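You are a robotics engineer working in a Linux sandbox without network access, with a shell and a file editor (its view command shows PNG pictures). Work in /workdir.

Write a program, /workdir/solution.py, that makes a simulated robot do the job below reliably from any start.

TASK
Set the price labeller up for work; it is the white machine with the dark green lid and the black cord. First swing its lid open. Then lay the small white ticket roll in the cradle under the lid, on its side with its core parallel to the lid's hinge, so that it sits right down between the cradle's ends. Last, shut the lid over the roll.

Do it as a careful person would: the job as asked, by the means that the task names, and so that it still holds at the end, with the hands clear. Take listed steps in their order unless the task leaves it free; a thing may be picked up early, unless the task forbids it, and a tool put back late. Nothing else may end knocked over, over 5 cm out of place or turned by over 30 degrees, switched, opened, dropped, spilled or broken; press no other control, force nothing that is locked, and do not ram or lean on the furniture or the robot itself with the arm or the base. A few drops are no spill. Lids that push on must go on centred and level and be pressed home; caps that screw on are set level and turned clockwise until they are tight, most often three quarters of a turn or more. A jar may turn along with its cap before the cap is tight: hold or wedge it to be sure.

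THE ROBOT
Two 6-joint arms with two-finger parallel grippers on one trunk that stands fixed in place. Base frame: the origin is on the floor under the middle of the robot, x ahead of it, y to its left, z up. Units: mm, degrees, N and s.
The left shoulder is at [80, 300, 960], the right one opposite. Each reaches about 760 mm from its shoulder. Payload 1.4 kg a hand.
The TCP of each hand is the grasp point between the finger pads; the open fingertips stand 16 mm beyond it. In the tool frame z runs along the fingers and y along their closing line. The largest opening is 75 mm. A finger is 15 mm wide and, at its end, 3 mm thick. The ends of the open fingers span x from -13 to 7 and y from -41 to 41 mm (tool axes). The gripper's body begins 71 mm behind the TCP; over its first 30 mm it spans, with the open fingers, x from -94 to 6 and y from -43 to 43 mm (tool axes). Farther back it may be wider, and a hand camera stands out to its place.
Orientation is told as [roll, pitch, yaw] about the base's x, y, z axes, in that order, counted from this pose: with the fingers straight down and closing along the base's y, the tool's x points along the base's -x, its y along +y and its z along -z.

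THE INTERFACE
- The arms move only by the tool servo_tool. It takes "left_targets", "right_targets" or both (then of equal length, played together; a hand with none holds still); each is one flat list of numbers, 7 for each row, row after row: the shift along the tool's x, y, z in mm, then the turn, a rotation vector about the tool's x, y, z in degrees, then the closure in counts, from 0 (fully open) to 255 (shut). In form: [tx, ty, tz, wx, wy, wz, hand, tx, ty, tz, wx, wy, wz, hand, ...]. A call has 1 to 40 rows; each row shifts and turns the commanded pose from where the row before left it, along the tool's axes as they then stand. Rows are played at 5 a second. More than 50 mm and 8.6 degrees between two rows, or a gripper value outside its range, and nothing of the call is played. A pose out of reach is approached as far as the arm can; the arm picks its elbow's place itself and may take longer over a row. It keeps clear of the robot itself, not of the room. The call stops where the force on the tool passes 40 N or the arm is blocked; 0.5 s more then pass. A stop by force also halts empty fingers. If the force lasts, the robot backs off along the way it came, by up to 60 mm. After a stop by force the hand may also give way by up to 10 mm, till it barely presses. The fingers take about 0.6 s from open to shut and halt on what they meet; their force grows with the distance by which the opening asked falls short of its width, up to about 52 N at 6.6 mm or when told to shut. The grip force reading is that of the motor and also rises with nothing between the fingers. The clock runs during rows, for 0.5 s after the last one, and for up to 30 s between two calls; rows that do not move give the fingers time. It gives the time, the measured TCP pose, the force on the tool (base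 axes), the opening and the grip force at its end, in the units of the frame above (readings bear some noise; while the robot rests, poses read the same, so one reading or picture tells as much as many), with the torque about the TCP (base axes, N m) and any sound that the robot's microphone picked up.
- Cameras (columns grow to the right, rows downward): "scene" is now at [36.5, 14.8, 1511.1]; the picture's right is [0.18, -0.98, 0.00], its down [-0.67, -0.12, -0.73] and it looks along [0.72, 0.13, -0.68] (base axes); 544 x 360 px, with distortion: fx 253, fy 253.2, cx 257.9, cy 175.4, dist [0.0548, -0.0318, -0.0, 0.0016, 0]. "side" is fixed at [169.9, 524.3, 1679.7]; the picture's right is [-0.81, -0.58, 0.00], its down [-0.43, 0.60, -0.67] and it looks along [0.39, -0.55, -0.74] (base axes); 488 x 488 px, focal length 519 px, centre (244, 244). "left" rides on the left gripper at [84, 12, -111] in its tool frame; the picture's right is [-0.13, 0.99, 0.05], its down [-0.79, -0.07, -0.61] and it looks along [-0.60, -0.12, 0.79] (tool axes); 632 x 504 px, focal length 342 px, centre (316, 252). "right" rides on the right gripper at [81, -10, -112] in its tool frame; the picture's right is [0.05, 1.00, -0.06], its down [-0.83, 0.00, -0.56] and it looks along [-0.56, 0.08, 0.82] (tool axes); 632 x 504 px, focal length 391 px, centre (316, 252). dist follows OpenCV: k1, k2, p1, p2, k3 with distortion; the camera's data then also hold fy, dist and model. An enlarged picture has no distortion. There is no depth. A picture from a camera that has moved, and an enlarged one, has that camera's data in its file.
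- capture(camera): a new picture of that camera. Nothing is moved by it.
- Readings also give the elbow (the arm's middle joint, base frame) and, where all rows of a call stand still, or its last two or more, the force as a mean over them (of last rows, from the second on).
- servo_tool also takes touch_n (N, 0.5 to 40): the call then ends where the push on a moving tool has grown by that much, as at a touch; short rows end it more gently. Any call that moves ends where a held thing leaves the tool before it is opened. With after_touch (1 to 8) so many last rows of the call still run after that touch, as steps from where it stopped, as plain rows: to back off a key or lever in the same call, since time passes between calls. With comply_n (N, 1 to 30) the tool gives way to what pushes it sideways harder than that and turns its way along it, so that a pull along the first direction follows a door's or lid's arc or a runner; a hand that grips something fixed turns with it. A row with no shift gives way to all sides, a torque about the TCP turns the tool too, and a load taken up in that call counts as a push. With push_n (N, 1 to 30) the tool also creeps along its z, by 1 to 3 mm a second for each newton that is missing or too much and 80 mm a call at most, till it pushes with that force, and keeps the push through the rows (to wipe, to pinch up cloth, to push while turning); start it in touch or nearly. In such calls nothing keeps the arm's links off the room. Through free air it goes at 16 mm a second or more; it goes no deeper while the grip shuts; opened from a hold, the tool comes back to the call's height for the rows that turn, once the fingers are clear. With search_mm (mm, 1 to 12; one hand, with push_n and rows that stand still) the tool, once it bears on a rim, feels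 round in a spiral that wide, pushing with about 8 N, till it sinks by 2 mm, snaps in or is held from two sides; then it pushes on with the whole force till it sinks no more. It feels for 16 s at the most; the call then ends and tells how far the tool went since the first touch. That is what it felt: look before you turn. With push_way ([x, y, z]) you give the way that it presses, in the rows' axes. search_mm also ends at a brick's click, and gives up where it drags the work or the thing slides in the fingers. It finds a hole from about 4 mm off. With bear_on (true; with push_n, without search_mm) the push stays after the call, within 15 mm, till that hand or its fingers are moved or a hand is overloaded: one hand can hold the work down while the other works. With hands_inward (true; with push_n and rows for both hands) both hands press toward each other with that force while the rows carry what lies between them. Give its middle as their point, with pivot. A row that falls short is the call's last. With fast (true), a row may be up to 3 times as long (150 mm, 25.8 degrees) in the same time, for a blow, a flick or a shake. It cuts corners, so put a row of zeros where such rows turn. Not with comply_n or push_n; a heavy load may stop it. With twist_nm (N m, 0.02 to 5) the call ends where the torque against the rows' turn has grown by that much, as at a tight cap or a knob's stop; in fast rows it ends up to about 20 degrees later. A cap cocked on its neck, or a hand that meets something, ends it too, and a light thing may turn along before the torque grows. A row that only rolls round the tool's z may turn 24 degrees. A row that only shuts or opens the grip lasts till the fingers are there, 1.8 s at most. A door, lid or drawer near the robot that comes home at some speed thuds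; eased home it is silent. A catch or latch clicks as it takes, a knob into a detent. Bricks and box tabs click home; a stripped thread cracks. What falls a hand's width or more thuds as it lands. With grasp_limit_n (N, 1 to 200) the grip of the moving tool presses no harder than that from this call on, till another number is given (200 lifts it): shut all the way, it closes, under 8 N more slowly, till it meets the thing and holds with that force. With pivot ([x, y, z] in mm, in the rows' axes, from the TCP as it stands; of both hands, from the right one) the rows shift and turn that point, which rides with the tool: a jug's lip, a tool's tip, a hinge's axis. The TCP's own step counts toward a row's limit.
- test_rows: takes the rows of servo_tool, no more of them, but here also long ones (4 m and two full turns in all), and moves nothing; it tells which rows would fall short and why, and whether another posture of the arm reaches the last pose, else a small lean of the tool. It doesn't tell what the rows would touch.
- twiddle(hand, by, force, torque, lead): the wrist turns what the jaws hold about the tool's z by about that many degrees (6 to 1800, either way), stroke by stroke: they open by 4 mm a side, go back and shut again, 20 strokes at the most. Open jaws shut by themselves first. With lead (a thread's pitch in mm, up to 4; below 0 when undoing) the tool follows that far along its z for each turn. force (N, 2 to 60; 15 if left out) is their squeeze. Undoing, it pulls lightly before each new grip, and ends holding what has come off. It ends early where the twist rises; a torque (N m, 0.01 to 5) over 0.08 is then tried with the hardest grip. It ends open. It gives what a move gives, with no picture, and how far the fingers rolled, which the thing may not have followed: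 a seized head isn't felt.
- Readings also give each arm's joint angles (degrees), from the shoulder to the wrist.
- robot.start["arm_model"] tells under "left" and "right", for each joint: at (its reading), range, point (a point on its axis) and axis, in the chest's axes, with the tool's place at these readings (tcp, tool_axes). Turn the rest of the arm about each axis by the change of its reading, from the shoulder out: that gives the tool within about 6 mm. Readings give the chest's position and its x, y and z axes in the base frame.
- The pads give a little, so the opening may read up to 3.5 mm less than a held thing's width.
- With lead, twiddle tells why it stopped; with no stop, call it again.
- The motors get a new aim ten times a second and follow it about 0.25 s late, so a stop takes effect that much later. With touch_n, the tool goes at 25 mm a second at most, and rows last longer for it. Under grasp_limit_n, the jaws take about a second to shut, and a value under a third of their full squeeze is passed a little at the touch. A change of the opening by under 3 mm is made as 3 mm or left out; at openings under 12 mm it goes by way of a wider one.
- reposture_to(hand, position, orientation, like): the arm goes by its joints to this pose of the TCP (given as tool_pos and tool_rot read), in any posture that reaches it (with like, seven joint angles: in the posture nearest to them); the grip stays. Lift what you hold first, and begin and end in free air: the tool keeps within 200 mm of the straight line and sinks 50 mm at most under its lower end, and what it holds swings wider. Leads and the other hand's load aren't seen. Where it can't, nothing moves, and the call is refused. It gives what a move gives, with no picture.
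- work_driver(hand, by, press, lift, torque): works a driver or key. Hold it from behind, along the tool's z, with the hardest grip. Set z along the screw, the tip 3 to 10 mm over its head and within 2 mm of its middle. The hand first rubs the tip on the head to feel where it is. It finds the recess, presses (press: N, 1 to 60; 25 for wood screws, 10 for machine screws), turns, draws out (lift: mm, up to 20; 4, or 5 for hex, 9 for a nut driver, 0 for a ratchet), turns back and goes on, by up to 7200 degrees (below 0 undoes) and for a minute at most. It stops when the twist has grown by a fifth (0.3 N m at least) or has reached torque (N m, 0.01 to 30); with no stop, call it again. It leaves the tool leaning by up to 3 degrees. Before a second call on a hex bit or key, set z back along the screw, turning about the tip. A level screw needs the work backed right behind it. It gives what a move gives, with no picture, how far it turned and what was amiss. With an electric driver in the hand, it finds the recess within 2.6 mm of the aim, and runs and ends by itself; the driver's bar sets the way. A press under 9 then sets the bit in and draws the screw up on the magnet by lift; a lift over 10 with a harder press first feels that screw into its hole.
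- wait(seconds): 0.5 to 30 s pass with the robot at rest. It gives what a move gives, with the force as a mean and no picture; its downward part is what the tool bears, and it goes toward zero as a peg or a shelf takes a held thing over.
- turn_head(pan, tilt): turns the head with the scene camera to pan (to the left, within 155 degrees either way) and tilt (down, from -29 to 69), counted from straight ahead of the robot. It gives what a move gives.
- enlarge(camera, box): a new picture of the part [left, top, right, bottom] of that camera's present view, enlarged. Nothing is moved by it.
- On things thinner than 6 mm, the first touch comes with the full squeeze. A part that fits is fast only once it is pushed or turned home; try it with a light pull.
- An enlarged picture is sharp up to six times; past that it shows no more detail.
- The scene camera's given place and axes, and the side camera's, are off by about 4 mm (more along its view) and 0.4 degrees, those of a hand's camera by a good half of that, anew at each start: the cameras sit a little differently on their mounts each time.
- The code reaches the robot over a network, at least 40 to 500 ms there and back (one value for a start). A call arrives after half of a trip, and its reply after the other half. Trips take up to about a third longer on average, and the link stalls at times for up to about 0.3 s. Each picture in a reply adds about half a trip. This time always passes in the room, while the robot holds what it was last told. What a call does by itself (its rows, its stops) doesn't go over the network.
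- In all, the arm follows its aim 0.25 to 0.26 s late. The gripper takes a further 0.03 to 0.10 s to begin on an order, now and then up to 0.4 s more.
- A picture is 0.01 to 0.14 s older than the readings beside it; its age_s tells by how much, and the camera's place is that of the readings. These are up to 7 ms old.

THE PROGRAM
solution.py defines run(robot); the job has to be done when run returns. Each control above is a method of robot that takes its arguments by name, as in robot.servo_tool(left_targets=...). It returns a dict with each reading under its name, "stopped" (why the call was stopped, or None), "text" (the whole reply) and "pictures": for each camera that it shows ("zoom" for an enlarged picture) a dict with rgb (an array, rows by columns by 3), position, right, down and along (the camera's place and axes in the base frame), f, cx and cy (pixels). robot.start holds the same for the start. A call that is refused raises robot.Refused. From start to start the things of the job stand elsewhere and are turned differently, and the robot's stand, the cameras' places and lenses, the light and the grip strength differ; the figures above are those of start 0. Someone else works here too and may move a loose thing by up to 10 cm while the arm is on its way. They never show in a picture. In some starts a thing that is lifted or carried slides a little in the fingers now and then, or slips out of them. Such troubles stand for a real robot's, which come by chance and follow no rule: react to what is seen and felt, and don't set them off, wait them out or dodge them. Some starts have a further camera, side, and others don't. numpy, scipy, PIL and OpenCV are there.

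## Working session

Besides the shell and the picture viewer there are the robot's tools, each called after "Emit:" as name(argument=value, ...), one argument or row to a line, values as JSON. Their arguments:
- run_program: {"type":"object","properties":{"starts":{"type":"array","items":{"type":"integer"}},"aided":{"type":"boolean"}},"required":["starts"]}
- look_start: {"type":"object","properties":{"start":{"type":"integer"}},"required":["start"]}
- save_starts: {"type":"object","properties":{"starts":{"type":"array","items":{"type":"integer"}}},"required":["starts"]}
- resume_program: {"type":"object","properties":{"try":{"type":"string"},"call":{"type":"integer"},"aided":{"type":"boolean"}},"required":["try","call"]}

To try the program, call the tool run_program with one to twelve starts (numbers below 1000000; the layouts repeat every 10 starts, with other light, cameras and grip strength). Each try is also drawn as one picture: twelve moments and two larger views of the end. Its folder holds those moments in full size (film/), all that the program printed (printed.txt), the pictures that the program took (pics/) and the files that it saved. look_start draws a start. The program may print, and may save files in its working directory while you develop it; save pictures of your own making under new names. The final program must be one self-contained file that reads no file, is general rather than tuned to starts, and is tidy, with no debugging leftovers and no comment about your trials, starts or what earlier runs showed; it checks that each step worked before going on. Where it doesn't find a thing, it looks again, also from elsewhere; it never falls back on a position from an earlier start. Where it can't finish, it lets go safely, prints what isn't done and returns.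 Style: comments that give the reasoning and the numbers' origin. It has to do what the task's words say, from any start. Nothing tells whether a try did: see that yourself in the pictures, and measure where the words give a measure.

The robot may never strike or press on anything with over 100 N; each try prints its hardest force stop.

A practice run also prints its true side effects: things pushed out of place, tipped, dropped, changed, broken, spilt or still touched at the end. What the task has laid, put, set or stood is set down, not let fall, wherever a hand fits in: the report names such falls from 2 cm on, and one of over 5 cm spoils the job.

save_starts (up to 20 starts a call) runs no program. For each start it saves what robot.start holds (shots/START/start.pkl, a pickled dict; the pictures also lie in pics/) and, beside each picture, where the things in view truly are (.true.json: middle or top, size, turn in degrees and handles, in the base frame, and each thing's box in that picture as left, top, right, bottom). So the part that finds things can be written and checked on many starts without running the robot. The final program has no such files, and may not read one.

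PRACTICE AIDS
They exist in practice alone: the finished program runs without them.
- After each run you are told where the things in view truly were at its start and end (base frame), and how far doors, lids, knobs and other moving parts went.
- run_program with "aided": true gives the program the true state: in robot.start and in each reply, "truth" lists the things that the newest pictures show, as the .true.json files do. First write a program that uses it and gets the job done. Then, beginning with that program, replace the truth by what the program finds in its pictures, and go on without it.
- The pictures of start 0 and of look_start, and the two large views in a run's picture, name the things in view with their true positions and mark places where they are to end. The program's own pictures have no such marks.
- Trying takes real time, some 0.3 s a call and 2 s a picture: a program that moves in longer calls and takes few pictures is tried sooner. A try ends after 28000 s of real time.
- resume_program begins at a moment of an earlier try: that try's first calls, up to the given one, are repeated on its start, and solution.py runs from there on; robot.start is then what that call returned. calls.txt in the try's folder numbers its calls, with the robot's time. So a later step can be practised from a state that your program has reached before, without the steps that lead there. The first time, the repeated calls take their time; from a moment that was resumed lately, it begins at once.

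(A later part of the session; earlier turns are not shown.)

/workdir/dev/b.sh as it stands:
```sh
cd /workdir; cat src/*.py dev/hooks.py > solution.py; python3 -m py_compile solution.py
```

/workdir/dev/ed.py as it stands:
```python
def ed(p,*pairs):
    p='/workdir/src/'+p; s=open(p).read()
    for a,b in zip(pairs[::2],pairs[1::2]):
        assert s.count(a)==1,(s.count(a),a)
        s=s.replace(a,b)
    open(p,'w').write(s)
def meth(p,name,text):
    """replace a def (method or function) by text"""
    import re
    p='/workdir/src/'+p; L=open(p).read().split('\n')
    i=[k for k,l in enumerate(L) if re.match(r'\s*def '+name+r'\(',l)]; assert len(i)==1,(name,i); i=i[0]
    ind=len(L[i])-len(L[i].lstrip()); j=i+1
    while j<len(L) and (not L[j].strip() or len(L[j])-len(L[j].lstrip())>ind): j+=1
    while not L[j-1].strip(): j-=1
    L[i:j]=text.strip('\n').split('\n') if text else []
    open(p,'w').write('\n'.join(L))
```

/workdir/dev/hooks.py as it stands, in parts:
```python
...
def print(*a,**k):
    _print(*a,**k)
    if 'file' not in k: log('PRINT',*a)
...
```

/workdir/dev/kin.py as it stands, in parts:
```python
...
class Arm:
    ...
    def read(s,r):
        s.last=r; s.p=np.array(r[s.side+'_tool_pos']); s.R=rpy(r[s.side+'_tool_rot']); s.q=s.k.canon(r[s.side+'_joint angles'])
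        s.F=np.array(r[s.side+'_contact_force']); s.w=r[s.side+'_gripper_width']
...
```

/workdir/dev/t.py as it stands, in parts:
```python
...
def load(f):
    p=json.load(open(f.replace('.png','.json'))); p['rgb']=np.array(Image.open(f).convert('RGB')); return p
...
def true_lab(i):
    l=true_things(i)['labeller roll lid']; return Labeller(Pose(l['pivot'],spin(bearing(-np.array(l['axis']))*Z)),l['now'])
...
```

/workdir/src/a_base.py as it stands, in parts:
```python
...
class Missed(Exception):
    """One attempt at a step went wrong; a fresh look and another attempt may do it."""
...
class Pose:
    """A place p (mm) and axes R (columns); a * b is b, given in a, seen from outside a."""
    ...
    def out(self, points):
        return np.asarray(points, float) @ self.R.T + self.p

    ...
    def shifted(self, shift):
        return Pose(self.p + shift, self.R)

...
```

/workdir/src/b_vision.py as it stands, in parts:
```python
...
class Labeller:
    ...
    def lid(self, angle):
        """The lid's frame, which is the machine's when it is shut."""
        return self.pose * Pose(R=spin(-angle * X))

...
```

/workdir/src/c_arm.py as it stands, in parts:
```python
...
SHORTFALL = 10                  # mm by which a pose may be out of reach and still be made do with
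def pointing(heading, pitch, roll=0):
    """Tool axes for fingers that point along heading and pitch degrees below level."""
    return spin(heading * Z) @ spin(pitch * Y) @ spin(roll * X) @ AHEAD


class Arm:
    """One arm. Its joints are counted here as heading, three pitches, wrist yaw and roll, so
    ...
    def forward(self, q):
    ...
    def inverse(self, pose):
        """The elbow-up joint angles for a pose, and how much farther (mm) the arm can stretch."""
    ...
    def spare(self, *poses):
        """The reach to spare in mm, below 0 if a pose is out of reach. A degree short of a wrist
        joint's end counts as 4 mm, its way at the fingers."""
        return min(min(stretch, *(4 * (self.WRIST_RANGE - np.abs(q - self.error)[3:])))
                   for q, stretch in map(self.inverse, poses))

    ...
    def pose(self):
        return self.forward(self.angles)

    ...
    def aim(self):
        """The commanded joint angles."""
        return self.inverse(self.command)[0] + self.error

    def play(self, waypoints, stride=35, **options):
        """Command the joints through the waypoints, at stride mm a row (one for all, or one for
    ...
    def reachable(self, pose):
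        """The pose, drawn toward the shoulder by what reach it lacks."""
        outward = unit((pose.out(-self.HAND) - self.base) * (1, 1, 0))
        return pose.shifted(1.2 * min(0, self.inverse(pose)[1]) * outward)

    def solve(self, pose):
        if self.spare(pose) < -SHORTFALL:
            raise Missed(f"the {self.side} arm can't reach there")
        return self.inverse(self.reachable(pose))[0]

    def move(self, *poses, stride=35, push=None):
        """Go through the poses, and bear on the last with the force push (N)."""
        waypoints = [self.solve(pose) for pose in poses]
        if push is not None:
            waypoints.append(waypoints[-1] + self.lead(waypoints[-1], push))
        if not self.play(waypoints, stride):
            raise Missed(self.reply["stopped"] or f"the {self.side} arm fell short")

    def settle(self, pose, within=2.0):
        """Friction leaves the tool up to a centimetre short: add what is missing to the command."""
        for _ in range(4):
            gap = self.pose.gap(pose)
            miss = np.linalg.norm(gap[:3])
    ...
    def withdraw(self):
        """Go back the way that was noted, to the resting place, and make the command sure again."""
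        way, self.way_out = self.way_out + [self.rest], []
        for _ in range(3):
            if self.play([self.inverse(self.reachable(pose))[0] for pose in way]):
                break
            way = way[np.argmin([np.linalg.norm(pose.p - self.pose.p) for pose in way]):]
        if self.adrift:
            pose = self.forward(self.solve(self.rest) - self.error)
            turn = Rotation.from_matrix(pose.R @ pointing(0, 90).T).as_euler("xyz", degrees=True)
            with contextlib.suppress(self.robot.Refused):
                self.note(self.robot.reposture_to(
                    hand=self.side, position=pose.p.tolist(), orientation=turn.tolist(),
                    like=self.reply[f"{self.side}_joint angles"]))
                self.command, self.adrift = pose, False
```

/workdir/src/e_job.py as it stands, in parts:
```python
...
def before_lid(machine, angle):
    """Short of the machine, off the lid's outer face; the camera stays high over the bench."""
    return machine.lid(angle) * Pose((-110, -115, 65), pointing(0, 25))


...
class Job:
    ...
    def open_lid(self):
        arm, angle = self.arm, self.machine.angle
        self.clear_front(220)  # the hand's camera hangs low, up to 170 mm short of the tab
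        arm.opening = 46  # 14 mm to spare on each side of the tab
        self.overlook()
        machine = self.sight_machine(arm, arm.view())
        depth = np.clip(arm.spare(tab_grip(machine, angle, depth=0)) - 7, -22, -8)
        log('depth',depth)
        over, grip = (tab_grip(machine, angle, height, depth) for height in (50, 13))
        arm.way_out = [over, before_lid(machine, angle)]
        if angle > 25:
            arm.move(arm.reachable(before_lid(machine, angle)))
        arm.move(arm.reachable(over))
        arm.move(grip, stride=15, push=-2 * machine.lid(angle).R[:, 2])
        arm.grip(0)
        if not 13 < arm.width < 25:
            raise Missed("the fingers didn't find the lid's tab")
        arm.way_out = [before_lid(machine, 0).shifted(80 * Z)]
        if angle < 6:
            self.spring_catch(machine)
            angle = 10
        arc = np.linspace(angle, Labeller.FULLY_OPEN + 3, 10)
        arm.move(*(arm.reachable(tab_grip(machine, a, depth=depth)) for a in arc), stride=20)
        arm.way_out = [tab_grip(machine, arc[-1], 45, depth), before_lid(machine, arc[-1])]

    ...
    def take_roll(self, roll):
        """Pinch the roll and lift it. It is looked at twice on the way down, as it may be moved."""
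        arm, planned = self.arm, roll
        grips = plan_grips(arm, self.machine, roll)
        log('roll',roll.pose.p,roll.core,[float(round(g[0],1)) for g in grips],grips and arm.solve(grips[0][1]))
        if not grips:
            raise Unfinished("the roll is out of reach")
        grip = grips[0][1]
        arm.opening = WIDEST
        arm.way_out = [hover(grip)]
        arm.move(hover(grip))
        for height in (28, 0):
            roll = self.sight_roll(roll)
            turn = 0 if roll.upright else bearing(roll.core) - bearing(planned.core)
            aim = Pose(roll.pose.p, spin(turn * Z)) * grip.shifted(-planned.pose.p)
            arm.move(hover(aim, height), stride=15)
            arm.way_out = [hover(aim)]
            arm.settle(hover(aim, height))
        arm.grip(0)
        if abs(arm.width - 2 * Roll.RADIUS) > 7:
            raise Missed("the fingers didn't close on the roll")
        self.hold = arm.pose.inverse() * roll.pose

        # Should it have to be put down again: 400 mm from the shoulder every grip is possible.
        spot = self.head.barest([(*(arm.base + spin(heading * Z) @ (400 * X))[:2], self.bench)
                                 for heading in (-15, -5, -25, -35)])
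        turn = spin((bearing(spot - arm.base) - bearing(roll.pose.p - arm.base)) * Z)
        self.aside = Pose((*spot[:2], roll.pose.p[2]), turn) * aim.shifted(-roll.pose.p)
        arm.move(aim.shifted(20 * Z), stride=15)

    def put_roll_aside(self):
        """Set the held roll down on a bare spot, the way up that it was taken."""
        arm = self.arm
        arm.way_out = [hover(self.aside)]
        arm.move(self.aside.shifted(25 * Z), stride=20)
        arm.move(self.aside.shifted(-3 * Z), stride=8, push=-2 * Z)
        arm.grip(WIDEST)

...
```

```bash
cd /workdir && python3 dev/s.py 023
```

```text
023_start101 H(764,126,-7)-0 m75 want0/42 m73 d-8 tug11 H106 ROLL(484,4) r99 r93 aside H106 ROLL(451,181) r94 r87 h99 m81 sink20 h94 sink21 dz2 H106 b98(3,-63,-0.06) m78 press20 click H(769,139,-13)-0 !!END strayed 10
023_start1090 H(752,147,-3)10 m90 want0/42 m84 d-8 H105 ROLL(480,58) r95 r98 aside H105 ROLL(451,190) r94 r94 h91 m89 sink12 h95 sink12 dz4 STOP[grip<lay_roll:l 83.0 grip<lay_roll at [713] H105 b96(-5,-66,-0.02) m80 press20 click H-0 !!END strayed 1
023_start212 H(768,89,-1)17 m86 want28/42 ROLL(499,2) r88 r92 aside m71 tray w11.2 H(755,96,-14)17 m87 d-8 H101 ROLL(459,208) r87 r93 h98 m87 sink19 h98 sink19 dz-1 H101 b96(-4,-65,-0.04) m84 press20 click H-0 !!END strayed 34
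023_start323 H(779,203,-6)0 m84 want4/42 ROLL(479,127) r93 r84 aside m84 tray w10.2 H(773,205,-11)-0 m85 want0/28 m85 d-8 tug16 H106 ROLL(446,253) r79 r90 h94 m87 sink17 h98 sink17 dz2 H105 b97(10,-63,-0.00) m81 press20 click H-0 !!END strayed 14
023_start434 H(772,248,3)-0 m73 d-8 tug11 H106 ROLL(485,96) r96 r96 aside H106 ROLL(433,196) r88 r91 h95 m89 sink24 h97 sink24 dz-2 H105 b98(5,-65,-0.02) m83 press20 click H-0 !!END strayed 1
023_start545 H(780,102,2)10 m83 want32/42 ROLL(517,-46) r92 r91 aside m69 tray w10.1 STOP[move<pull_tray: the held thing left the too] !!stopped in row 14 (right hand): the held thing left the tool; the commanded pose is now the measured one. STOP[again:: the held thing left the too] H(775,114,-5)10 m87 want10/26 m67 tray w12.5 H(769,120,-10)10 m85 want0/12 m84 d-8 H106 ROLL(448,189) r91 r95 h93 m86 sink18 h94 sink19 dz3 H106 b99(-3,-66,-0.00) m88 press20 click H-0 !!END strayed 30
023_start656 H(771,222,7)11 m87 d-16 H101 ROLL(485,94) r93 r93 aside H101 ROLL(441,200) r89 r91 h95 m87 sink21 h98 sink21 dz1 H101 b100(4,-65,0.12) m82 press20 click H-0 !!END strayed 1
023_start767 H(790,334,6)-0 m74 d-8 tug13 H106 ROLL(508,183) r78 r79 aside H106 ROLL(474,263) r92 r79 h94 m84 sink23 h98 sink21 dz-1 H106 b96(5,-63,0.06) m82 press20 click H-0 !!END strayed 1
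023_start878 H(771,297,4)-0 m72 d-8 tug11 H106 ROLL(495,118) r76 r79 aside H106 ROLL(461,195) r74 r73 h94 m77 sink10 h90 sink10 dz1 H106 b97(-2,-64,-0.05) m76 press20 click H(772,302,1)-0 !!END strayed 3
023_start989 H(776,80,-7)-0 m88 want48/42 ROLL(482,1) r84 r93 aside m82 tray w9.5 H(760,84,-19)-0 m86 d-8 tug8 H(765,85,-19)106 ROLL(422,196) r95 r95 h95 m93 sink26 h94 sink25 dz2 H105 b97(-9,-60,-0.00) m84 press20 click H-0 !!END strayed 34
```

```bash
cd /workdir && grep -E "shut_lid" runs/023_start101/log.txt | sed -E 's/ roll \[[^]]*\] t[0-9]+//' | cut -c1-200; grep -E "shut_lid" runs/023_start878/log.txt | sed -E 's/ roll \[[^]]*\] t[0-9]+//' | cut -c1-200; grep -E "pull_tray" runs/023_start545/log.txt | sed -E 's/ roll \[[^]]*\] t[0-9]+//' | cut -c1-170 | head -5; for d in runs/023*; do grep "move<lay_roll" $d/log.txt | tail -1 | grep -o "@\[[^]]*\] roll \[[^]]*\] t[0-9]*" | tr -d '[],@t' | awk '{printf "%d/%d ", $7-$3+42, 90-$8}'; done
```

```text
l 97.8 move<shut_lid at [ 734.   213.2 1074.5] lag [-5.2 -0.3  3.6] F [-7.9  0.6 -1.2] w 10.3 lid 105.0 @[768, 150, 974] lab [804, 34, 977] -12.0 t0
l 105.3 move<shut_lid at [719.6  52.2 996.3] lag [12.9 11.3 58.1] F [-8.2  6.1  3.7] w 9.9 lid 2.1 @[767, 150, 974] lab [804, 34, 977] -12.0 t0
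l 107.9 shut_lid<repeat at [719.7  51.3 993. ] lag [13.2 11.  54.7] F [-1.5  2.9  3.2] w 10.3 lid -0.0 @[768, 150, 974] lab [804, 34, 977] -12.0 t0 heard: click
l 110.7 move<shut_lid at [ 718.5  363.4 1062.2] lag [-3.9 -1.   5.7] F [-8.8 -1.9  0.8] w 10.0 lid 105.0 @[760, 308, 959] lab [824, 205, 962] 2.0 t0
l 118.3 move<shut_lid at [735.3 191.5 983. ] lag [11.9  2.9 56.2] F [0.5 0.6 4.4] w 9.9 lid 2.3 @[760, 308, 959] lab [824, 205, 962] 2.0 t0
l 121.0 shut_lid<repeat at [735.4 191.1 978.4] lag [11.9  2.8 51.7] F [-0.1 -0.3  3.6] w 10.0 lid -0.0 @[760, 308, 959] lab [824, 205, 962] 2.0 t0 heard: click
r 41.0 move<pull_tray at [665.5 -56.4 993.5] lag [ 4.7 -3.9  9.1] F [5.1 2.  2.3] w 34.3 lid 10.1 @[765, 108, 968] lab [829, 6, 970] 3.0 t0
r 43.2 move<pull_tray at [ 720.7 -106.9  920. ] lag [-1.4  1.1  3.5] F [-8.5 -0.9  1.9] w 34.3 lid 10.1 @[765, 108, 968] lab [829, 6, 970] 3.0 t0
r 44.5 move<pull_tray at [756.9 -97.1 914.1] lag [-1.5 -1.1  8. ] F [-8.9 -2.1  2.1] w 34.3 lid 10.1 @[765, 108, 968] lab [829, 6, 970] 3.0 t0
r 46.5 grip<pull_tray at [757.  -97.7 907.7] lag [-1.9 -1.4  1. ] F [-10.3  -3.1  -0.1] w 10.1 lid 10.0 @[765, 108, 968] lab [829, 6, 970] 3.0 t0
r 50.0 move<pull_tray at [689.3 -73.  901. ] lag [0. 0. 0.] F [-0.6 -0.8 -0.2] w 0.0 lid 9.7 @[760, 121, 968] lab [811, 11, 970] -5.0 t0 stopped in row 14 (right hand): t
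21/29 19/28 16/29 14/24 21/19 23/29 21/28 20/30 11/28 20/31 
```

```bash
cd /workdir && tail -22 runs/023_start101/log.txt | sed -E 's/ roll \[[^]]*\] t[0-9]+//' | cut -c1-170 | head -16; cat > tmp/q.py <<'E'
exec(open('dev/t.py').read())
class R: pass
r=R(); r.start=pickle.load(open(f'shots/1/start.pkl','rb')); arm=Arm(r,'left'); m=true_lab(1)
ov=m.pose*Pose((-155,-90,70),pointing(0,38-arm.outlook))
P=[arm.reachable(p) for p in (ov,before_lid(m,106),m.lid(106)*Pose((-35,-107,45),pointing(0,10)))]
Q=[arm.solve(p) for p in P]
for a,b in zip(Q,Q[1:]):
    print(a,b)
    for t in np.linspace(0,1,6):
        p=m.pose.inverse()*arm.forward(a+(b-a)*t); print(p.out((0,0,16)),p.out((-94,0,-71)),p.out((100,0,-100)))
E
python3 tmp/q.py
```

```text
sight 0.81 [-1.3 16.5 -7.3 -0.5  1.6 -1.7] 104.5
   -> [770.1 152.6 974.9] [1.  3.6 0.9]
plan 20.332921673037013 [-18.6 -65.   -8.8] [ 1.   0.  -0.3] [ 10.8 -65.6 -21.7]
l 76.1 move<lay_roll at [ 728.9   89.9 1050.5] lag [-3.4 -2.9 -5.7] F [-2.   0.6 -1.1] w 55.1 lid 104.7 @[763, 136, 974] lab [810, 24, 977] -7.0 t0
hold 0.94 [-0.4 -0.1 -0.9  0.2 -0.3 -0. ] [ 2.8 -0.7 31. ]
plan 20.686346273966734 [-17.8 -65.   -9.1] [ 1.   0.  -0.3] [ 10.8 -65.7 -21.3]
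l 80.2 move<lay_roll at [741.5  88.7 968.3] lag [ 1.3 -3.2 22.1] F [ 2.9 -2.   1.9] w 55.1 lid 104.7 @[763, 136, 974] lab [810, 24, 977] -7.0 t0
at [-20.7 -66.8  -6.6]
l 81.2 grip<lay_roll at [741.7  88.9 967.9] lag [ 1.4 -3.2 21.9] F [-2.5  0.8  1.1] w 66.1 lid 104.7 @[763, 136, 974] lab [810, 24, 977] -7.0 t0
l 86.6 withdraw<let_go at [ 432.   420.2 1049.7] lag [ 2.1  0.  -0.2] F [5.2 0.6 3.3] w 66.1 lid 104.7 @[763, 136, 974]
HEAD machine [766.2 126.6 972.8] -7.0 105.5
in bay 0.98 [  3.2 -62.9 -42. ] [1.0, -0.06, 0.01]
l 92.0 move<overlook at [ 577.8   68.2 1049.5] lag [-1.7  1.1  7. ] F [-8.8  5.4 -4.1] w 10.3 lid 104.7 @[763, 136, 974] lab [810, 24, 977] -7.0 t0
sight 0.78 [-4.4 26.8  7.2  1.2  0.1  2.2] 105.7
   -> [765.5 137.8 979.7] [0.1 1.3 1.9]
l 97.8 move<shut_lid at [ 734.   213.2 1074.5] lag [-5.2 -0.3  3.6] F [-7.9  0.6 -1.2] w 10.3 lid 105.0 @[768, 150, 974] lab [804, 34, 977] -12.0 t0
[-26.8  46.   35.3  52.6  14.6 -13.6] [   7.5   42.7   91.8  -53.   -38.2 -109.9]
[-143.1  -90.    59.3] [-144.5  -90.   187.3] [-296.2  -90.    63. ]
[-85.5 -78.3  50.4] [-106.5  -27.4  166.1] [-235.6 -107.5   42. ]
[-46.9 -49.1  56.1] [-87.   39.3 139.7] [-191.5  -99.1   48. ]
[-35.   -6.7  69.8] [-85.5 103.5 111.4] [-176.6  -64.8   68.5]
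[-52.1  41.7  84.5] [-101.5  159.9   84.6] [-195.3  -12.2   90.7]
[-95.5  87.7  94.5] [-134.6  204.9   60.9] [-242.9   47.7  106. ]
[   7.5   42.7   91.8  -53.   -38.2 -109.9] [   0.    49.1   76.   -38.   -16.5 -106.6]
[-95.5  87.7  94.5] [-134.6  204.9   60.9] [-242.9   47.7  106. ]
[-78.2  84.9  94.7] [-123.6  199.8   61.1] [-223.3   37.6  108.2]
[-61.9  81.7  94.5] [-113.5  194.1   61.3] [-204.2   27.2  110. ]
[-46.6  78.1  93.8] [-104.2  187.8   61.4] [-185.7   16.6  111.4]
[-32.4  74.3  92.7] [-95.9 181.   61.5] [-167.9    5.8  112.3]
[-19.2  70.1  91.2] [-88.6 173.6  61.5] [-150.8   -5.2  112.8]
```

```bash
cd /workdir && python3 - <<'E'
exec(open('dev/ed.py').read())
meth('c_arm.py','solve','''
    def solve(self, pose):
        return self.inverse(self.reachable(pose))[0]

    def route(self, poses):
        """Joint angles that lead through the poses, with the TCP on straight lines between them.
        Left to itself, a wrist that swings by 100 degrees would put the fingers 90 mm off."""
        waypoints = [self.aim]
        for end in map(self.solve, poses):
            start = waypoints[-1]
            count = int(np.abs(end - start).max() / 20) + 2
            places = np.linspace(self.forward(start).p, self.forward(end).p, count)
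            for place, q in zip(places[1:-1], np.linspace(start, end, count)[1:-1]):
                waypoints.append(self.solve(Pose(place, self.forward(q).R)))
            waypoints.append(end)
        return waypoints[1:]
''')
ed('c_arm.py','''        waypoints = [self.solve(pose) for pose in poses]
''','''        if self.spare(*poses) < -SHORTFALL:
            raise Missed(f"the {self.side} arm can't reach there")
        waypoints = self.route(poses)
''','self.play([self.inverse(self.reachable(pose))[0] for pose in way])','self.play(self.route(way))')
ed('e_job.py','Labeller.FULLY_OPEN + 3','Labeller.FULLY_OPEN + 5','aim.shifted(20 * Z)','aim.shifted(35 * Z)','self.aside.shifted(25 * Z)','self.aside.shifted(35 * Z)',
'arm.move(aim.shifted(35 * Z), stride=15)','arm.move(arm.reachable(aim.shifted(35 * Z)), stride=15)')
E
sh dev/b.sh
```

```text
(no output)
```

Emit:
run_program(
  starts=[2001,2112,2223,2334,2445,2556,2667,2778,2889,2990],
)

```text
start 2001: the program ran to its end; ended at 130 s after 68 calls; force stops 0; side effects: none; picture: runs/024_start2001/film.png
truly, at the start (base frame, mm): labeller roll lid middle [753.0, 69.0, 975.0], turned to -0.0 degrees (shut 0.0, open 105.0); ticket roll middle [481.0, 13.0, 898.0], turned -97.0 degrees; right bench drawer middle [464.0, 143.0, 750.0], slid to 0.0 (shut 0.0, open 330.0); delivery note middle [595.0, -144.0, 869.0], turned -97.0 degrees; ink pad middle [766.0, -186.0, 877.0], turned -88.0 degrees
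truly, at the end (base frame, mm): labeller roll lid middle [754.0, 69.0, 975.0], turned to -0.0 degrees (shut 0.0, open 105.0); ticket roll middle [755.0, 69.0, 932.0], turned -98.0 degrees; delivery note middle [595.0, -144.0, 869.0], turned -97.0 degrees; ink pad middle [766.0, -186.0, 877.0], turned -88.0 degrees; boxed bulb middle [767.0, 601.0, 927.0], turned -83.0 degrees; right bench drawer middle [464.0, 143.0, 750.0], slid to 0.0 (shut 0.0, open 330.0); print key middle [714.0, -13.0, 971.0], slid to -0.0 (shut 0.0, open 2.0)
truly, parts that move: labeller roll lid turns from 0 (shut) to 105 (open) degrees: -0 at the start, -0 to 105 on the way, -0 at the end; right bench drawer slides from 0 (shut) to 330 (open) mm: 0 at the start, 0 to 0 on the way, 0 at the end; print key slides from 0 (shut) to 2 (open) mm: -0 at the start, -0 to -0 on the way, -0 at the end; clear key slides from 0 (shut) to 2 (open) mm: -0 at the start, -0 to -0 on the way, -0 at the end; surface spray trigger turns from 0 (shut) to 20 (open) degrees: -0 at the start, -0 to -0 on the way, -0 at the end

start 2112: the program ran to its end; ended at 143 s after 86 calls; force stops 0; side effects: none; picture: runs/024_start2112/film.png
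truly, at the start (base frame, mm): labeller roll lid middle [757.0, 22.0, 992.0], turned to 16.8 degrees (shut 0.0, open 105.0); ticket roll middle [490.0, -1.0, 895.0], turned 79.0 degrees; labeller roll bay top [757.0, 22.0, 902.0], turned -1.0 degrees; right bench drawer middle [462.0, 64.0, 748.0], slid to 0.0 (shut 0.0, open 330.0); delivery note middle [621.0, -209.0, 867.0], turned -91.0 degrees; ink pad middle [785.0, -258.0, 875.0], turned -79.0 degrees
truly, at the end (base frame, mm): labeller roll lid middle [729.0, 26.0, 973.0], turned to -0.0 degrees (shut 0.0, open 105.0); ticket roll middle [721.0, 29.0, 930.0], turned 77.0 degrees; delivery note middle [621.0, -209.0, 867.0], turned -91.0 degrees; print key middle [681.0, -52.0, 969.0], slid to -0.0 (shut 0.0, open 2.0); ink pad middle [785.0, -258.0, 875.0], turned -79.0 degrees; clear key middle [735.0, -63.0, 969.0], slid to -0.0 (shut 0.0, open 2.0); toilet gel cap middle [686.0, 721.0, 1062.0], turned -164.0 degrees; boxed bulb middle [802.0, 533.0, 924.0], turned -64.0 degrees; toilet gel bottle middle [686.0, 721.0, 961.0], turned -164.0 degrees
truly, parts that move: labeller roll lid turns from 0 (shut) to 105 (open) degrees: 16.8 at the start, -0 to 105 on the way, -0 at the end; right bench drawer slides from 0 (shut) to 330 (open) mm: 0 at the start, 0 to 0 on the way, 0 at the end; print key slides from 0 (shut) to 2 (open) mm: -0 at the start, -0 to -0 on the way, -0 at the end; clear key slides from 0 (shut) to 2 (open) mm: -0 at the start, -0 to -0 on the way, -0 at the end; surface spray trigger turns from 0 (shut) to 20 (open) degrees: -0 at the start, -0 to -0 on the way, -0 at the end

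start 2223: the program ran to its end; ended at 153 s after 87 calls; force stops 0; side effects: none; picture: runs/024_start2223/film.png
truly, at the start (base frame, mm): labeller roll lid middle [772.0, 138.0, 973.0], turned to -0.0 degrees (shut 0.0, open 105.0); ticket roll middle [480.0, 130.0, 895.0], turned -54.0 degrees; right bench drawer middle [482.0, 210.0, 748.0], slid to 0.0 (shut 0.0, open 330.0); delivery note middle [614.0, -76.0, 867.0], turned -96.0 degrees; print key middle [732.0, 55.0, 969.0], slid to -0.0 (shut 0.0, open 2.0); ink pad middle [822.0, -117.0, 875.0], turned -91.0 degrees
truly, at the end (base frame, mm): labeller roll lid middle [761.0, 138.0, 973.0], turned to -0.0 degrees (shut 0.0, open 105.0); ticket roll middle [763.0, 139.0, 930.0], turned 78.0 degrees; delivery note middle [614.0, -76.0, 867.0], turned -96.0 degrees; right bench drawer middle [482.0, 210.0, 748.0], slid to 0.0 (shut 0.0, open 330.0)
truly, parts that move: labeller roll lid turns from 0 (shut) to 105 (open) degrees: -0 at the start, -0 to 105 on the way, -0 at the end; right bench drawer slides from 0 (shut) to 330 (open) mm: 0 at the start, 0 to 0 on the way, 0 at the end; print key slides from 0 (shut) to 2 (open) mm: -0 at the start, -0 to -0 on the way, -0 at the end; clear key slides from 0 (shut) to 2 (open) mm: -0 at the start, -0 to -0 on the way, -0 at the end; surface spray trigger turns from 0 (shut) to 20 (open) degrees: -0 at the start, -0 to -0 on the way, -0 at the end

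start 2334: the program ran to its end; ended at 132 s after 70 calls; force stops 0; side effects: none; picture: runs/024_start2334/film.png
truly, at the start (base frame, mm): labeller roll lid middle [784.0, 176.0, 975.0], turned to -0.0 degrees (shut 0.0, open 105.0); ticket roll middle [494.0, 93.0, 897.0], turned 117.0 degrees; right bench drawer middle [487.0, 202.0, 750.0], slid to 0.0 (shut 0.0, open 330.0); delivery note middle [663.0, -60.0, 869.0], turned -87.0 degrees
truly, at the end (base frame, mm): labeller roll lid middle [784.0, 176.0, 975.0], turned to -0.0 degrees (shut 0.0, open 105.0); ticket roll middle [783.0, 178.0, 932.0], turned 89.0 degrees; right bench drawer middle [487.0, 202.0, 750.0], slid to 0.0 (shut 0.0, open 330.0); delivery note middle [663.0, -60.0, 869.0], turned -87.0 degrees; boxed bulb middle [721.0, 725.0, 926.0], turned -114.0 degrees
truly, parts that move: labeller roll lid turns from 0 (shut) to 105 (open) degrees: -0 at the start, -0 to 105 on the way, -0 at the end; right bench drawer slides from 0 (shut) to 330 (open) mm: 0 at the start, 0 to 0 on the way, 0 at the end; print key slides from 0 (shut) to 2 (open) mm: -0 at the start, -0 to -0 on the way, -0 at the end; clear key slides from 0 (shut) to 2 (open) mm: -0 at the start, -0 to -0 on the way, -0 at the end; surface spray trigger turns from 0 (shut) to 20 (open) degrees: -0 at the start, -0 to -0 on the way, -0 at the end

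start 2445: the program ran to its end; ended at 177 s after 102 calls; force stops 0; side effects: none; picture: runs/024_start2445/film.png
truly, at the start (base frame, mm): labeller roll lid middle [768.0, 42.0, 980.0], turned to 10.1 degrees (shut 0.0, open 105.0); ticket roll middle [504.0, -40.0, 891.0], turned 85.0 degrees; delivery note middle [646.0, -195.0, 863.0], turned -87.0 degrees; right bench drawer middle [471.0, 67.0, 743.0], slid to 0.0 (shut 0.0, open 330.0); boxed bulb middle [686.0, 579.0, 920.0], turned -18.0 degrees; ink pad middle [840.0, -254.0, 871.0], turned -79.0 degrees; print key middle [742.0, -47.0, 964.0], slid to -0.0 (shut 0.0, open 2.0)
truly, at the end (base frame, mm): labeller roll lid middle [762.0, 49.0, 980.0], turned to 9.6 degrees (shut 0.0, open 105.0); ticket roll middle [429.0, 196.0, 891.0], turned 107.0 degrees; delivery note middle [646.0, -195.0, 863.0], turned -87.0 degrees; boxed bulb middle [686.0, 579.0, 920.0], turned -18.0 degrees; print key middle [731.0, -38.0, 964.0], slid to -0.0 (shut 0.0, open 2.0)
truly, parts that move: labeller roll lid turns from 0 (shut) to 105 (open) degrees: 10.1 at the start, 9.6 to 10.1 on the way, 9.6 at the end; right bench drawer slides from 0 (shut) to 330 (open) mm: 0 at the start, 0 to 0 on the way, 0 at the end; print key slides from 0 (shut) to 2 (open) mm: -0 at the start, -0 to -0 on the way, -0 at the end; clear key slides from 0 (shut) to 2 (open) mm: -0 at the start, -0 to -0 on the way, -0 at the end; surface spray trigger turns from 0 (shut) to 20 (open) degrees: -0 at the start, -0 to -0 on the way, -0 at the end
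Looking again: stopped in row 14 (right hand): the held thing left the tool; the commanded pose is now the measured one.
Looking again: the fingers didn't find the ticket tray.
Looking again: the fingers didn't find the ticket tray.
Looking again: the left arm can't reach there.
Looking again: the left arm can't reach there.
Looking again: the left arm can't reach there.
Looking again: the left arm can't reach there.
Not done: the lid isn't open.

start 2556: the program ran to its end; ended at 119 s after 67 calls; force stops 0; side effects: none; picture: runs/024_start2556/film.png
truly, at the start (base frame, mm): labeller roll lid middle [779.0, 154.0, 970.0], turned to 10.9 degrees (shut 0.0, open 105.0); ticket roll middle [487.0, 92.0, 880.0], turned -35.0 degrees; right bench drawer middle [481.0, 157.0, 732.0], slid to 0.0 (shut 0.0, open 330.0); delivery note middle [675.0, -92.0, 852.0], turned -83.0 degrees; print key middle [760.0, 63.0, 953.0], slid to -0.0 (shut 0.0, open 2.0)
truly, at the end (base frame, mm): labeller roll lid middle [779.0, 153.0, 957.0], turned to -0.0 degrees (shut 0.0, open 105.0); ticket roll middle [771.0, 154.0, 914.0], turned -78.0 degrees; delivery note middle [675.0, -92.0, 852.0], turned -83.0 degrees; right bench drawer middle [481.0, 157.0, 732.0], slid to 0.0 (shut 0.0, open 330.0)
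truly, parts that move: labeller roll lid turns from 0 (shut) to 105 (open) degrees: 10.9 at the start, -0 to 104.5 on the way, -0 at the end; right bench drawer slides from 0 (shut) to 330 (open) mm: 0 at the start, 0 to 0 on the way, 0 at the end; print key slides from 0 (shut) to 2 (open) mm: -0 at the start, -0 to -0 on the way, -0 at the end; clear key slides from 0 (shut) to 2 (open) mm: -0 at the start, -0 to -0 on the way, -0 at the end; surface spray trigger turns from 0 (shut) to 20 (open) degrees: -0 at the start, -0 to -0 on the way, -0 at the end

start 2667: the program ran to its end; ended at 103 s after 50 calls; force stops 0; side effects: none; picture: runs/024_start2667/film.png
truly, at the start (base frame, mm): labeller roll lid middle [789.0, 267.0, 967.0], turned to -0.0 degrees (shut 0.0, open 105.0); ticket roll middle [501.0, 182.0, 890.0], turned -177.0 degrees; right bench drawer middle [491.0, 276.0, 742.0], slid to 0.0 (shut 0.0, open 330.0); print key middle [768.0, 178.0, 963.0], slid to -0.0 (shut 0.0, open 2.0); delivery note middle [682.0, 24.0, 861.0], turned -84.0 degrees; clear key middle [823.0, 183.0, 963.0], slid to -0.0 (shut 0.0, open 2.0)
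truly, at the end (base frame, mm): labeller roll lid middle [789.0, 266.0, 967.0], turned to -0.0 degrees (shut 0.0, open 105.0); ticket roll middle [791.0, 267.0, 924.0], turned 96.0 degrees; right bench drawer middle [491.0, 276.0, 742.0], slid to 0.0 (shut 0.0, open 330.0); print key middle [768.0, 177.0, 963.0], slid to -0.0 (shut 0.0, open 2.0)
truly, parts that move: labeller roll lid turns from 0 (shut) to 105 (open) degrees: -0 at the start, -0 to 105 on the way, -0 at the end; right bench drawer slides from 0 (shut) to 330 (open) mm: 0 at the start, 0 to 0 on the way, 0 at the end; print key slides from 0 (shut) to 2 (open) mm: -0 at the start, -0 to -0 on the way, -0 at the end; clear key slides from 0 (shut) to 2 (open) mm: -0 at the start, -0 to -0 on the way, -0 at the end; surface spray trigger turns from 0 (shut) to 20 (open) degrees: -0 at the start, -0 to -0 on the way, -0 at the end

start 2778: the program ran to its end; ended at 109 s after 50 calls; force stops 0; side effects: none; picture: runs/024_start2778/film.png
truly, at the start (base frame, mm): labeller roll lid middle [764.0, 235.0, 960.0], turned to -0.0 degrees (shut 0.0, open 105.0); ticket roll middle [486.0, 123.0, 883.0], turned 112.0 degrees; right bench drawer middle [467.0, 253.0, 735.0], slid to 0.0 (shut 0.0, open 330.0); print key middle [741.0, 147.0, 956.0], slid to -0.0 (shut 0.0, open 2.0); delivery note middle [650.0, -4.0, 854.0], turned -86.0 degrees; clear key middle [796.0, 151.0, 956.0], slid to -0.0 (shut 0.0, open 2.0)
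truly, at the end (base frame, mm): labeller roll lid middle [764.0, 234.0, 960.0], turned to -0.0 degrees (shut 0.0, open 105.0); ticket roll middle [757.0, 235.0, 917.0], turned 92.0 degrees; right bench drawer middle [467.0, 253.0, 735.0], slid to 0.0 (shut 0.0, open 330.0); delivery note middle [650.0, -4.0, 854.0], turned -86.0 degrees; print key middle [741.0, 145.0, 956.0], slid to -0.0 (shut 0.0, open 2.0)
truly, parts that move: labeller roll lid turns from 0 (shut) to 105 (open) degrees: -0 at the start, -0 to 105 on the way, -0 at the end; right bench drawer slides from 0 (shut) to 330 (open) mm: 0 at the start, 0 to 0 on the way, 0 at the end; print key slides from 0 (shut) to 2 (open) mm: -0 at the start, -0 to -0 on the way, -0 at the end; clear key slides from 0 (shut) to 2 (open) mm: -0 at the start, -0 to -0 on the way, -0 at the end; surface spray trigger turns from 0 (shut) to 20 (open) degrees: -0 at the start, -0 to -0 on the way, -0 at the end

start 2889: the program ran to its end; ended at 159 s after 78 calls; force stops 0; side effects: none; picture: runs/024_start2889/film.png
truly, at the start (base frame, mm): labeller roll lid middle [773.0, 14.0, 967.0], turned to -0.0 degrees (shut 0.0, open 105.0); ticket roll middle [487.0, 0.0, 890.0], turned 66.0 degrees; delivery note middle [616.0, -200.0, 862.0], turned -97.0 degrees; right bench drawer middle [484.0, 87.0, 742.0], slid to 0.0 (shut 0.0, open 330.0); ink pad middle [779.0, -255.0, 870.0], turned -95.0 degrees; print key middle [734.0, -69.0, 963.0], slid to -0.0 (shut 0.0, open 2.0)
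truly, at the end (base frame, mm): labeller roll lid middle [748.0, 22.0, 967.0], turned to -0.0 degrees (shut 0.0, open 105.0); ticket roll middle [743.0, 23.0, 924.0], turned 71.0 degrees; delivery note middle [616.0, -200.0, 862.0], turned -97.0 degrees; print key middle [692.0, -50.0, 963.0], slid to -0.0 (shut 0.0, open 2.0); ink pad middle [779.0, -255.0, 870.0], turned -95.0 degrees; clear key middle [744.0, -68.0, 963.0], slid to -0.0 (shut 0.0, open 2.0)
truly, parts that move: labeller roll lid turns from 0 (shut) to 105 (open) degrees: -0 at the start, -0 to 105 on the way, -0 at the end; right bench drawer slides from 0 (shut) to 330 (open) mm: 0 at the start, 0 to 0 on the way, 0 at the end; print key slides from 0 (shut) to 2 (open) mm: -0 at the start, -0 to -0 on the way, -0 at the end; clear key slides from 0 (shut) to 2 (open) mm: -0 at the start, -0 to -0 on the way, -0 at the end; surface spray trigger turns from 0 (shut) to 20 (open) degrees: -0 at the start, -0 to -0 on the way, -0 at the end

start 2990: the program ran to its end; ended at 105 s after 55 calls; force stops 0; side effects: none; picture: runs/024_start2990/film.png
truly, at the start (base frame, mm): labeller roll lid middle [746.0, 87.0, 976.0], turned to 9.6 degrees (shut 0.0, open 105.0); ticket roll middle [481.0, 62.0, 888.0], turned -97.0 degrees; right bench drawer middle [453.0, 139.0, 740.0], slid to 0.0 (shut 0.0, open 330.0); delivery note middle [604.0, -138.0, 859.0], turned -93.0 degrees; ink pad middle [742.0, -218.0, 867.0], turned -96.0 degrees; print key middle [712.0, 1.0, 961.0], slid to -0.0 (shut 0.0, open 2.0)
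truly, at the end (base frame, mm): labeller roll lid middle [747.0, 87.0, 965.0], turned to -0.0 degrees (shut 0.0, open 105.0); ticket roll middle [745.0, 88.0, 922.0], turned 87.0 degrees; delivery note middle [604.0, -138.0, 859.0], turned -93.0 degrees; ink pad middle [742.0, -218.0, 867.0], turned -96.0 degrees; toilet gel cap middle [707.0, 704.0, 1054.0], turned -113.0 degrees; toilet gel bottle middle [707.0, 704.0, 953.0], turned -113.0 degrees; right bench drawer middle [453.0, 139.0, 740.0], slid to 0.0 (shut 0.0, open 330.0); print key middle [712.0, 2.0, 961.0], slid to -0.0 (shut 0.0, open 2.0); boxed bulb middle [798.0, 626.0, 917.0], turned -94.0 degrees
truly, parts that move: labeller roll lid turns from 0 (shut) to 105 (open) degrees: 9.6 at the start, -0 to 105 on the way, -0 at the end; right bench drawer slides from 0 (shut) to 330 (open) mm: 0 at the start, 0 to 0 on the way, 0 at the end; print key slides from 0 (shut) to 2 (open) mm: -0 at the start, -0 to -0 on the way, -0 at the end; clear key slides from 0 (shut) to 2 (open) mm: -0 at the start, -0 to -0 on the way, -0 at the end; surface spray trigger turns from 0 (shut) to 20 (open) degrees: -0 at the start, -0 to -0 on the way, -0 at the end
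```

```bash
cd /workdir && python3 dev/s.py 024
```

```text
024_start2001 H(757,137,-7)-0 m87 want0/42 m84 d-8 tug11 H106 ROLL(478,14) r72 r77 aside H106 ROLL(446,190) r93 r94 h91 m87 sink17 h94 sink17 dz2 H106 b95(1,-67,-0.02) m78 press20 click H-0 !!END strayed 1
024_start2112 H(757,87,-1)17 m82 want26/42 ROLL(489,-1) r88 r94 aside m71 tray w10.6 H(742,93,-12)17 m86 d-8 H106 ROLL(455,202) r94 r94 h94 m86 sink12 h97 sink13 dz10 STOP[grip<lay_roll:l 110.1 grip<lay_roll at [70] H106 b98(-8,-66,-0.03) m84 press20 click H-0 !!END strayed 32
024_start2223 H(779,214,-6)0 m83 want4/42 ROLL(479,137) r91 r87 aside m80 tray w10.6 H(772,216,-10)-0 m86 want0/28 m84 d-8 tug16 H106 ROLL(446,262) r81 r85 h88 m86 sink15 h94 sink14 dz2 H106 b95(2,-65,-0.06) m83 press20 click H-0 !!END strayed 15
024_start2334 H(788,242,2)-0 m72 d-8 tug13 H105 ROLL(499,92) r86 r84 aside H105 ROLL(449,191) r89 r82 h95 m80 sink23 h98 sink23 dz-2 H105 b96(1,-64,-0.06) m81 press20 click H-0 !!END strayed 1
024_start2445 H(765,106,2)10 m87 want40/42 ROLL(502,-41) r87 r94 aside m65 tray w19.5 STOP[move<pull_tray: the held thing left the too] !!stopped in row 14 (right hand): the held thing left the tool; the commanded pose is now the measured one. STOP[again:: the held thing left the too] H(764,113,-1)10 m89 want30/35 m64 tray w20.7 !!the fingers didn't find the ticket tray. H10 m90 want32/35 m61 tray w0.0 !!the fingers didn't find the ticket tray. H10 m90 d-22 !!the left arm can't reach there. H10 m89 d-22 !!the left arm can't reach there. H10 m89 d-22 !!the left arm can't reach there. H10 m88 d-22 !!the left arm can't reach there. H10 !!END strayed 7 !!Not done: the lid isn't open.
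024_start2556 H(770,216,7)11 m89 d-17 H104 ROLL(486,86) r93 r95 aside H104 ROLL(441,192) r91 r93 h98 m88 sink23 h93 sink22 dz2 H104 b100(-8,-65,0.10) m83 press20 click H-0 !!END strayed 0
024_start2667 H(776,332,6)-0 m71 d-8 tug13 H106 ROLL(495,181) r79 r88 h98 m87 sink19 h97 sink19 dz-3 H106 b94(3,-66,-0.01) m82 press20 click H-0 !!END strayed 1
024_start2778 H(766,302,4)-0 m86 d-8 tug13 H105 ROLL(490,123) r89 r91 h89 m82 sink10 h98 sink11 dz4 H105 b94(-7,-66,-0.05) m76 press20 click H0 !!END strayed 1
024_start2889 H(789,78,-7)-0 m86 want42/42 ROLL(494,-3) r81 r84 aside m84 tray w9.5 H(776,80,-20)-0 m84 d-8 tug8 H106 ROLL(438,190) r89 r84 h87 m92 sink25 h95 sink25 dz3 H106 b97(-4,-67,-0.00) m85 press20 click H-0 !!END strayed 32
024_start2990 H(754,156,-3)10 m84 want0/42 m85 d-8 H105 ROLL(485,65) r93 r89 h96 m84 sink10 h99(-3,-2,-0°) sink14 dz2 STOP[grip<lay_roll:l 66.7 grip<lay_roll at [723] H105 b96(-0,-66,-0.00) m81 press25 click H-0 !!END strayed 1
```

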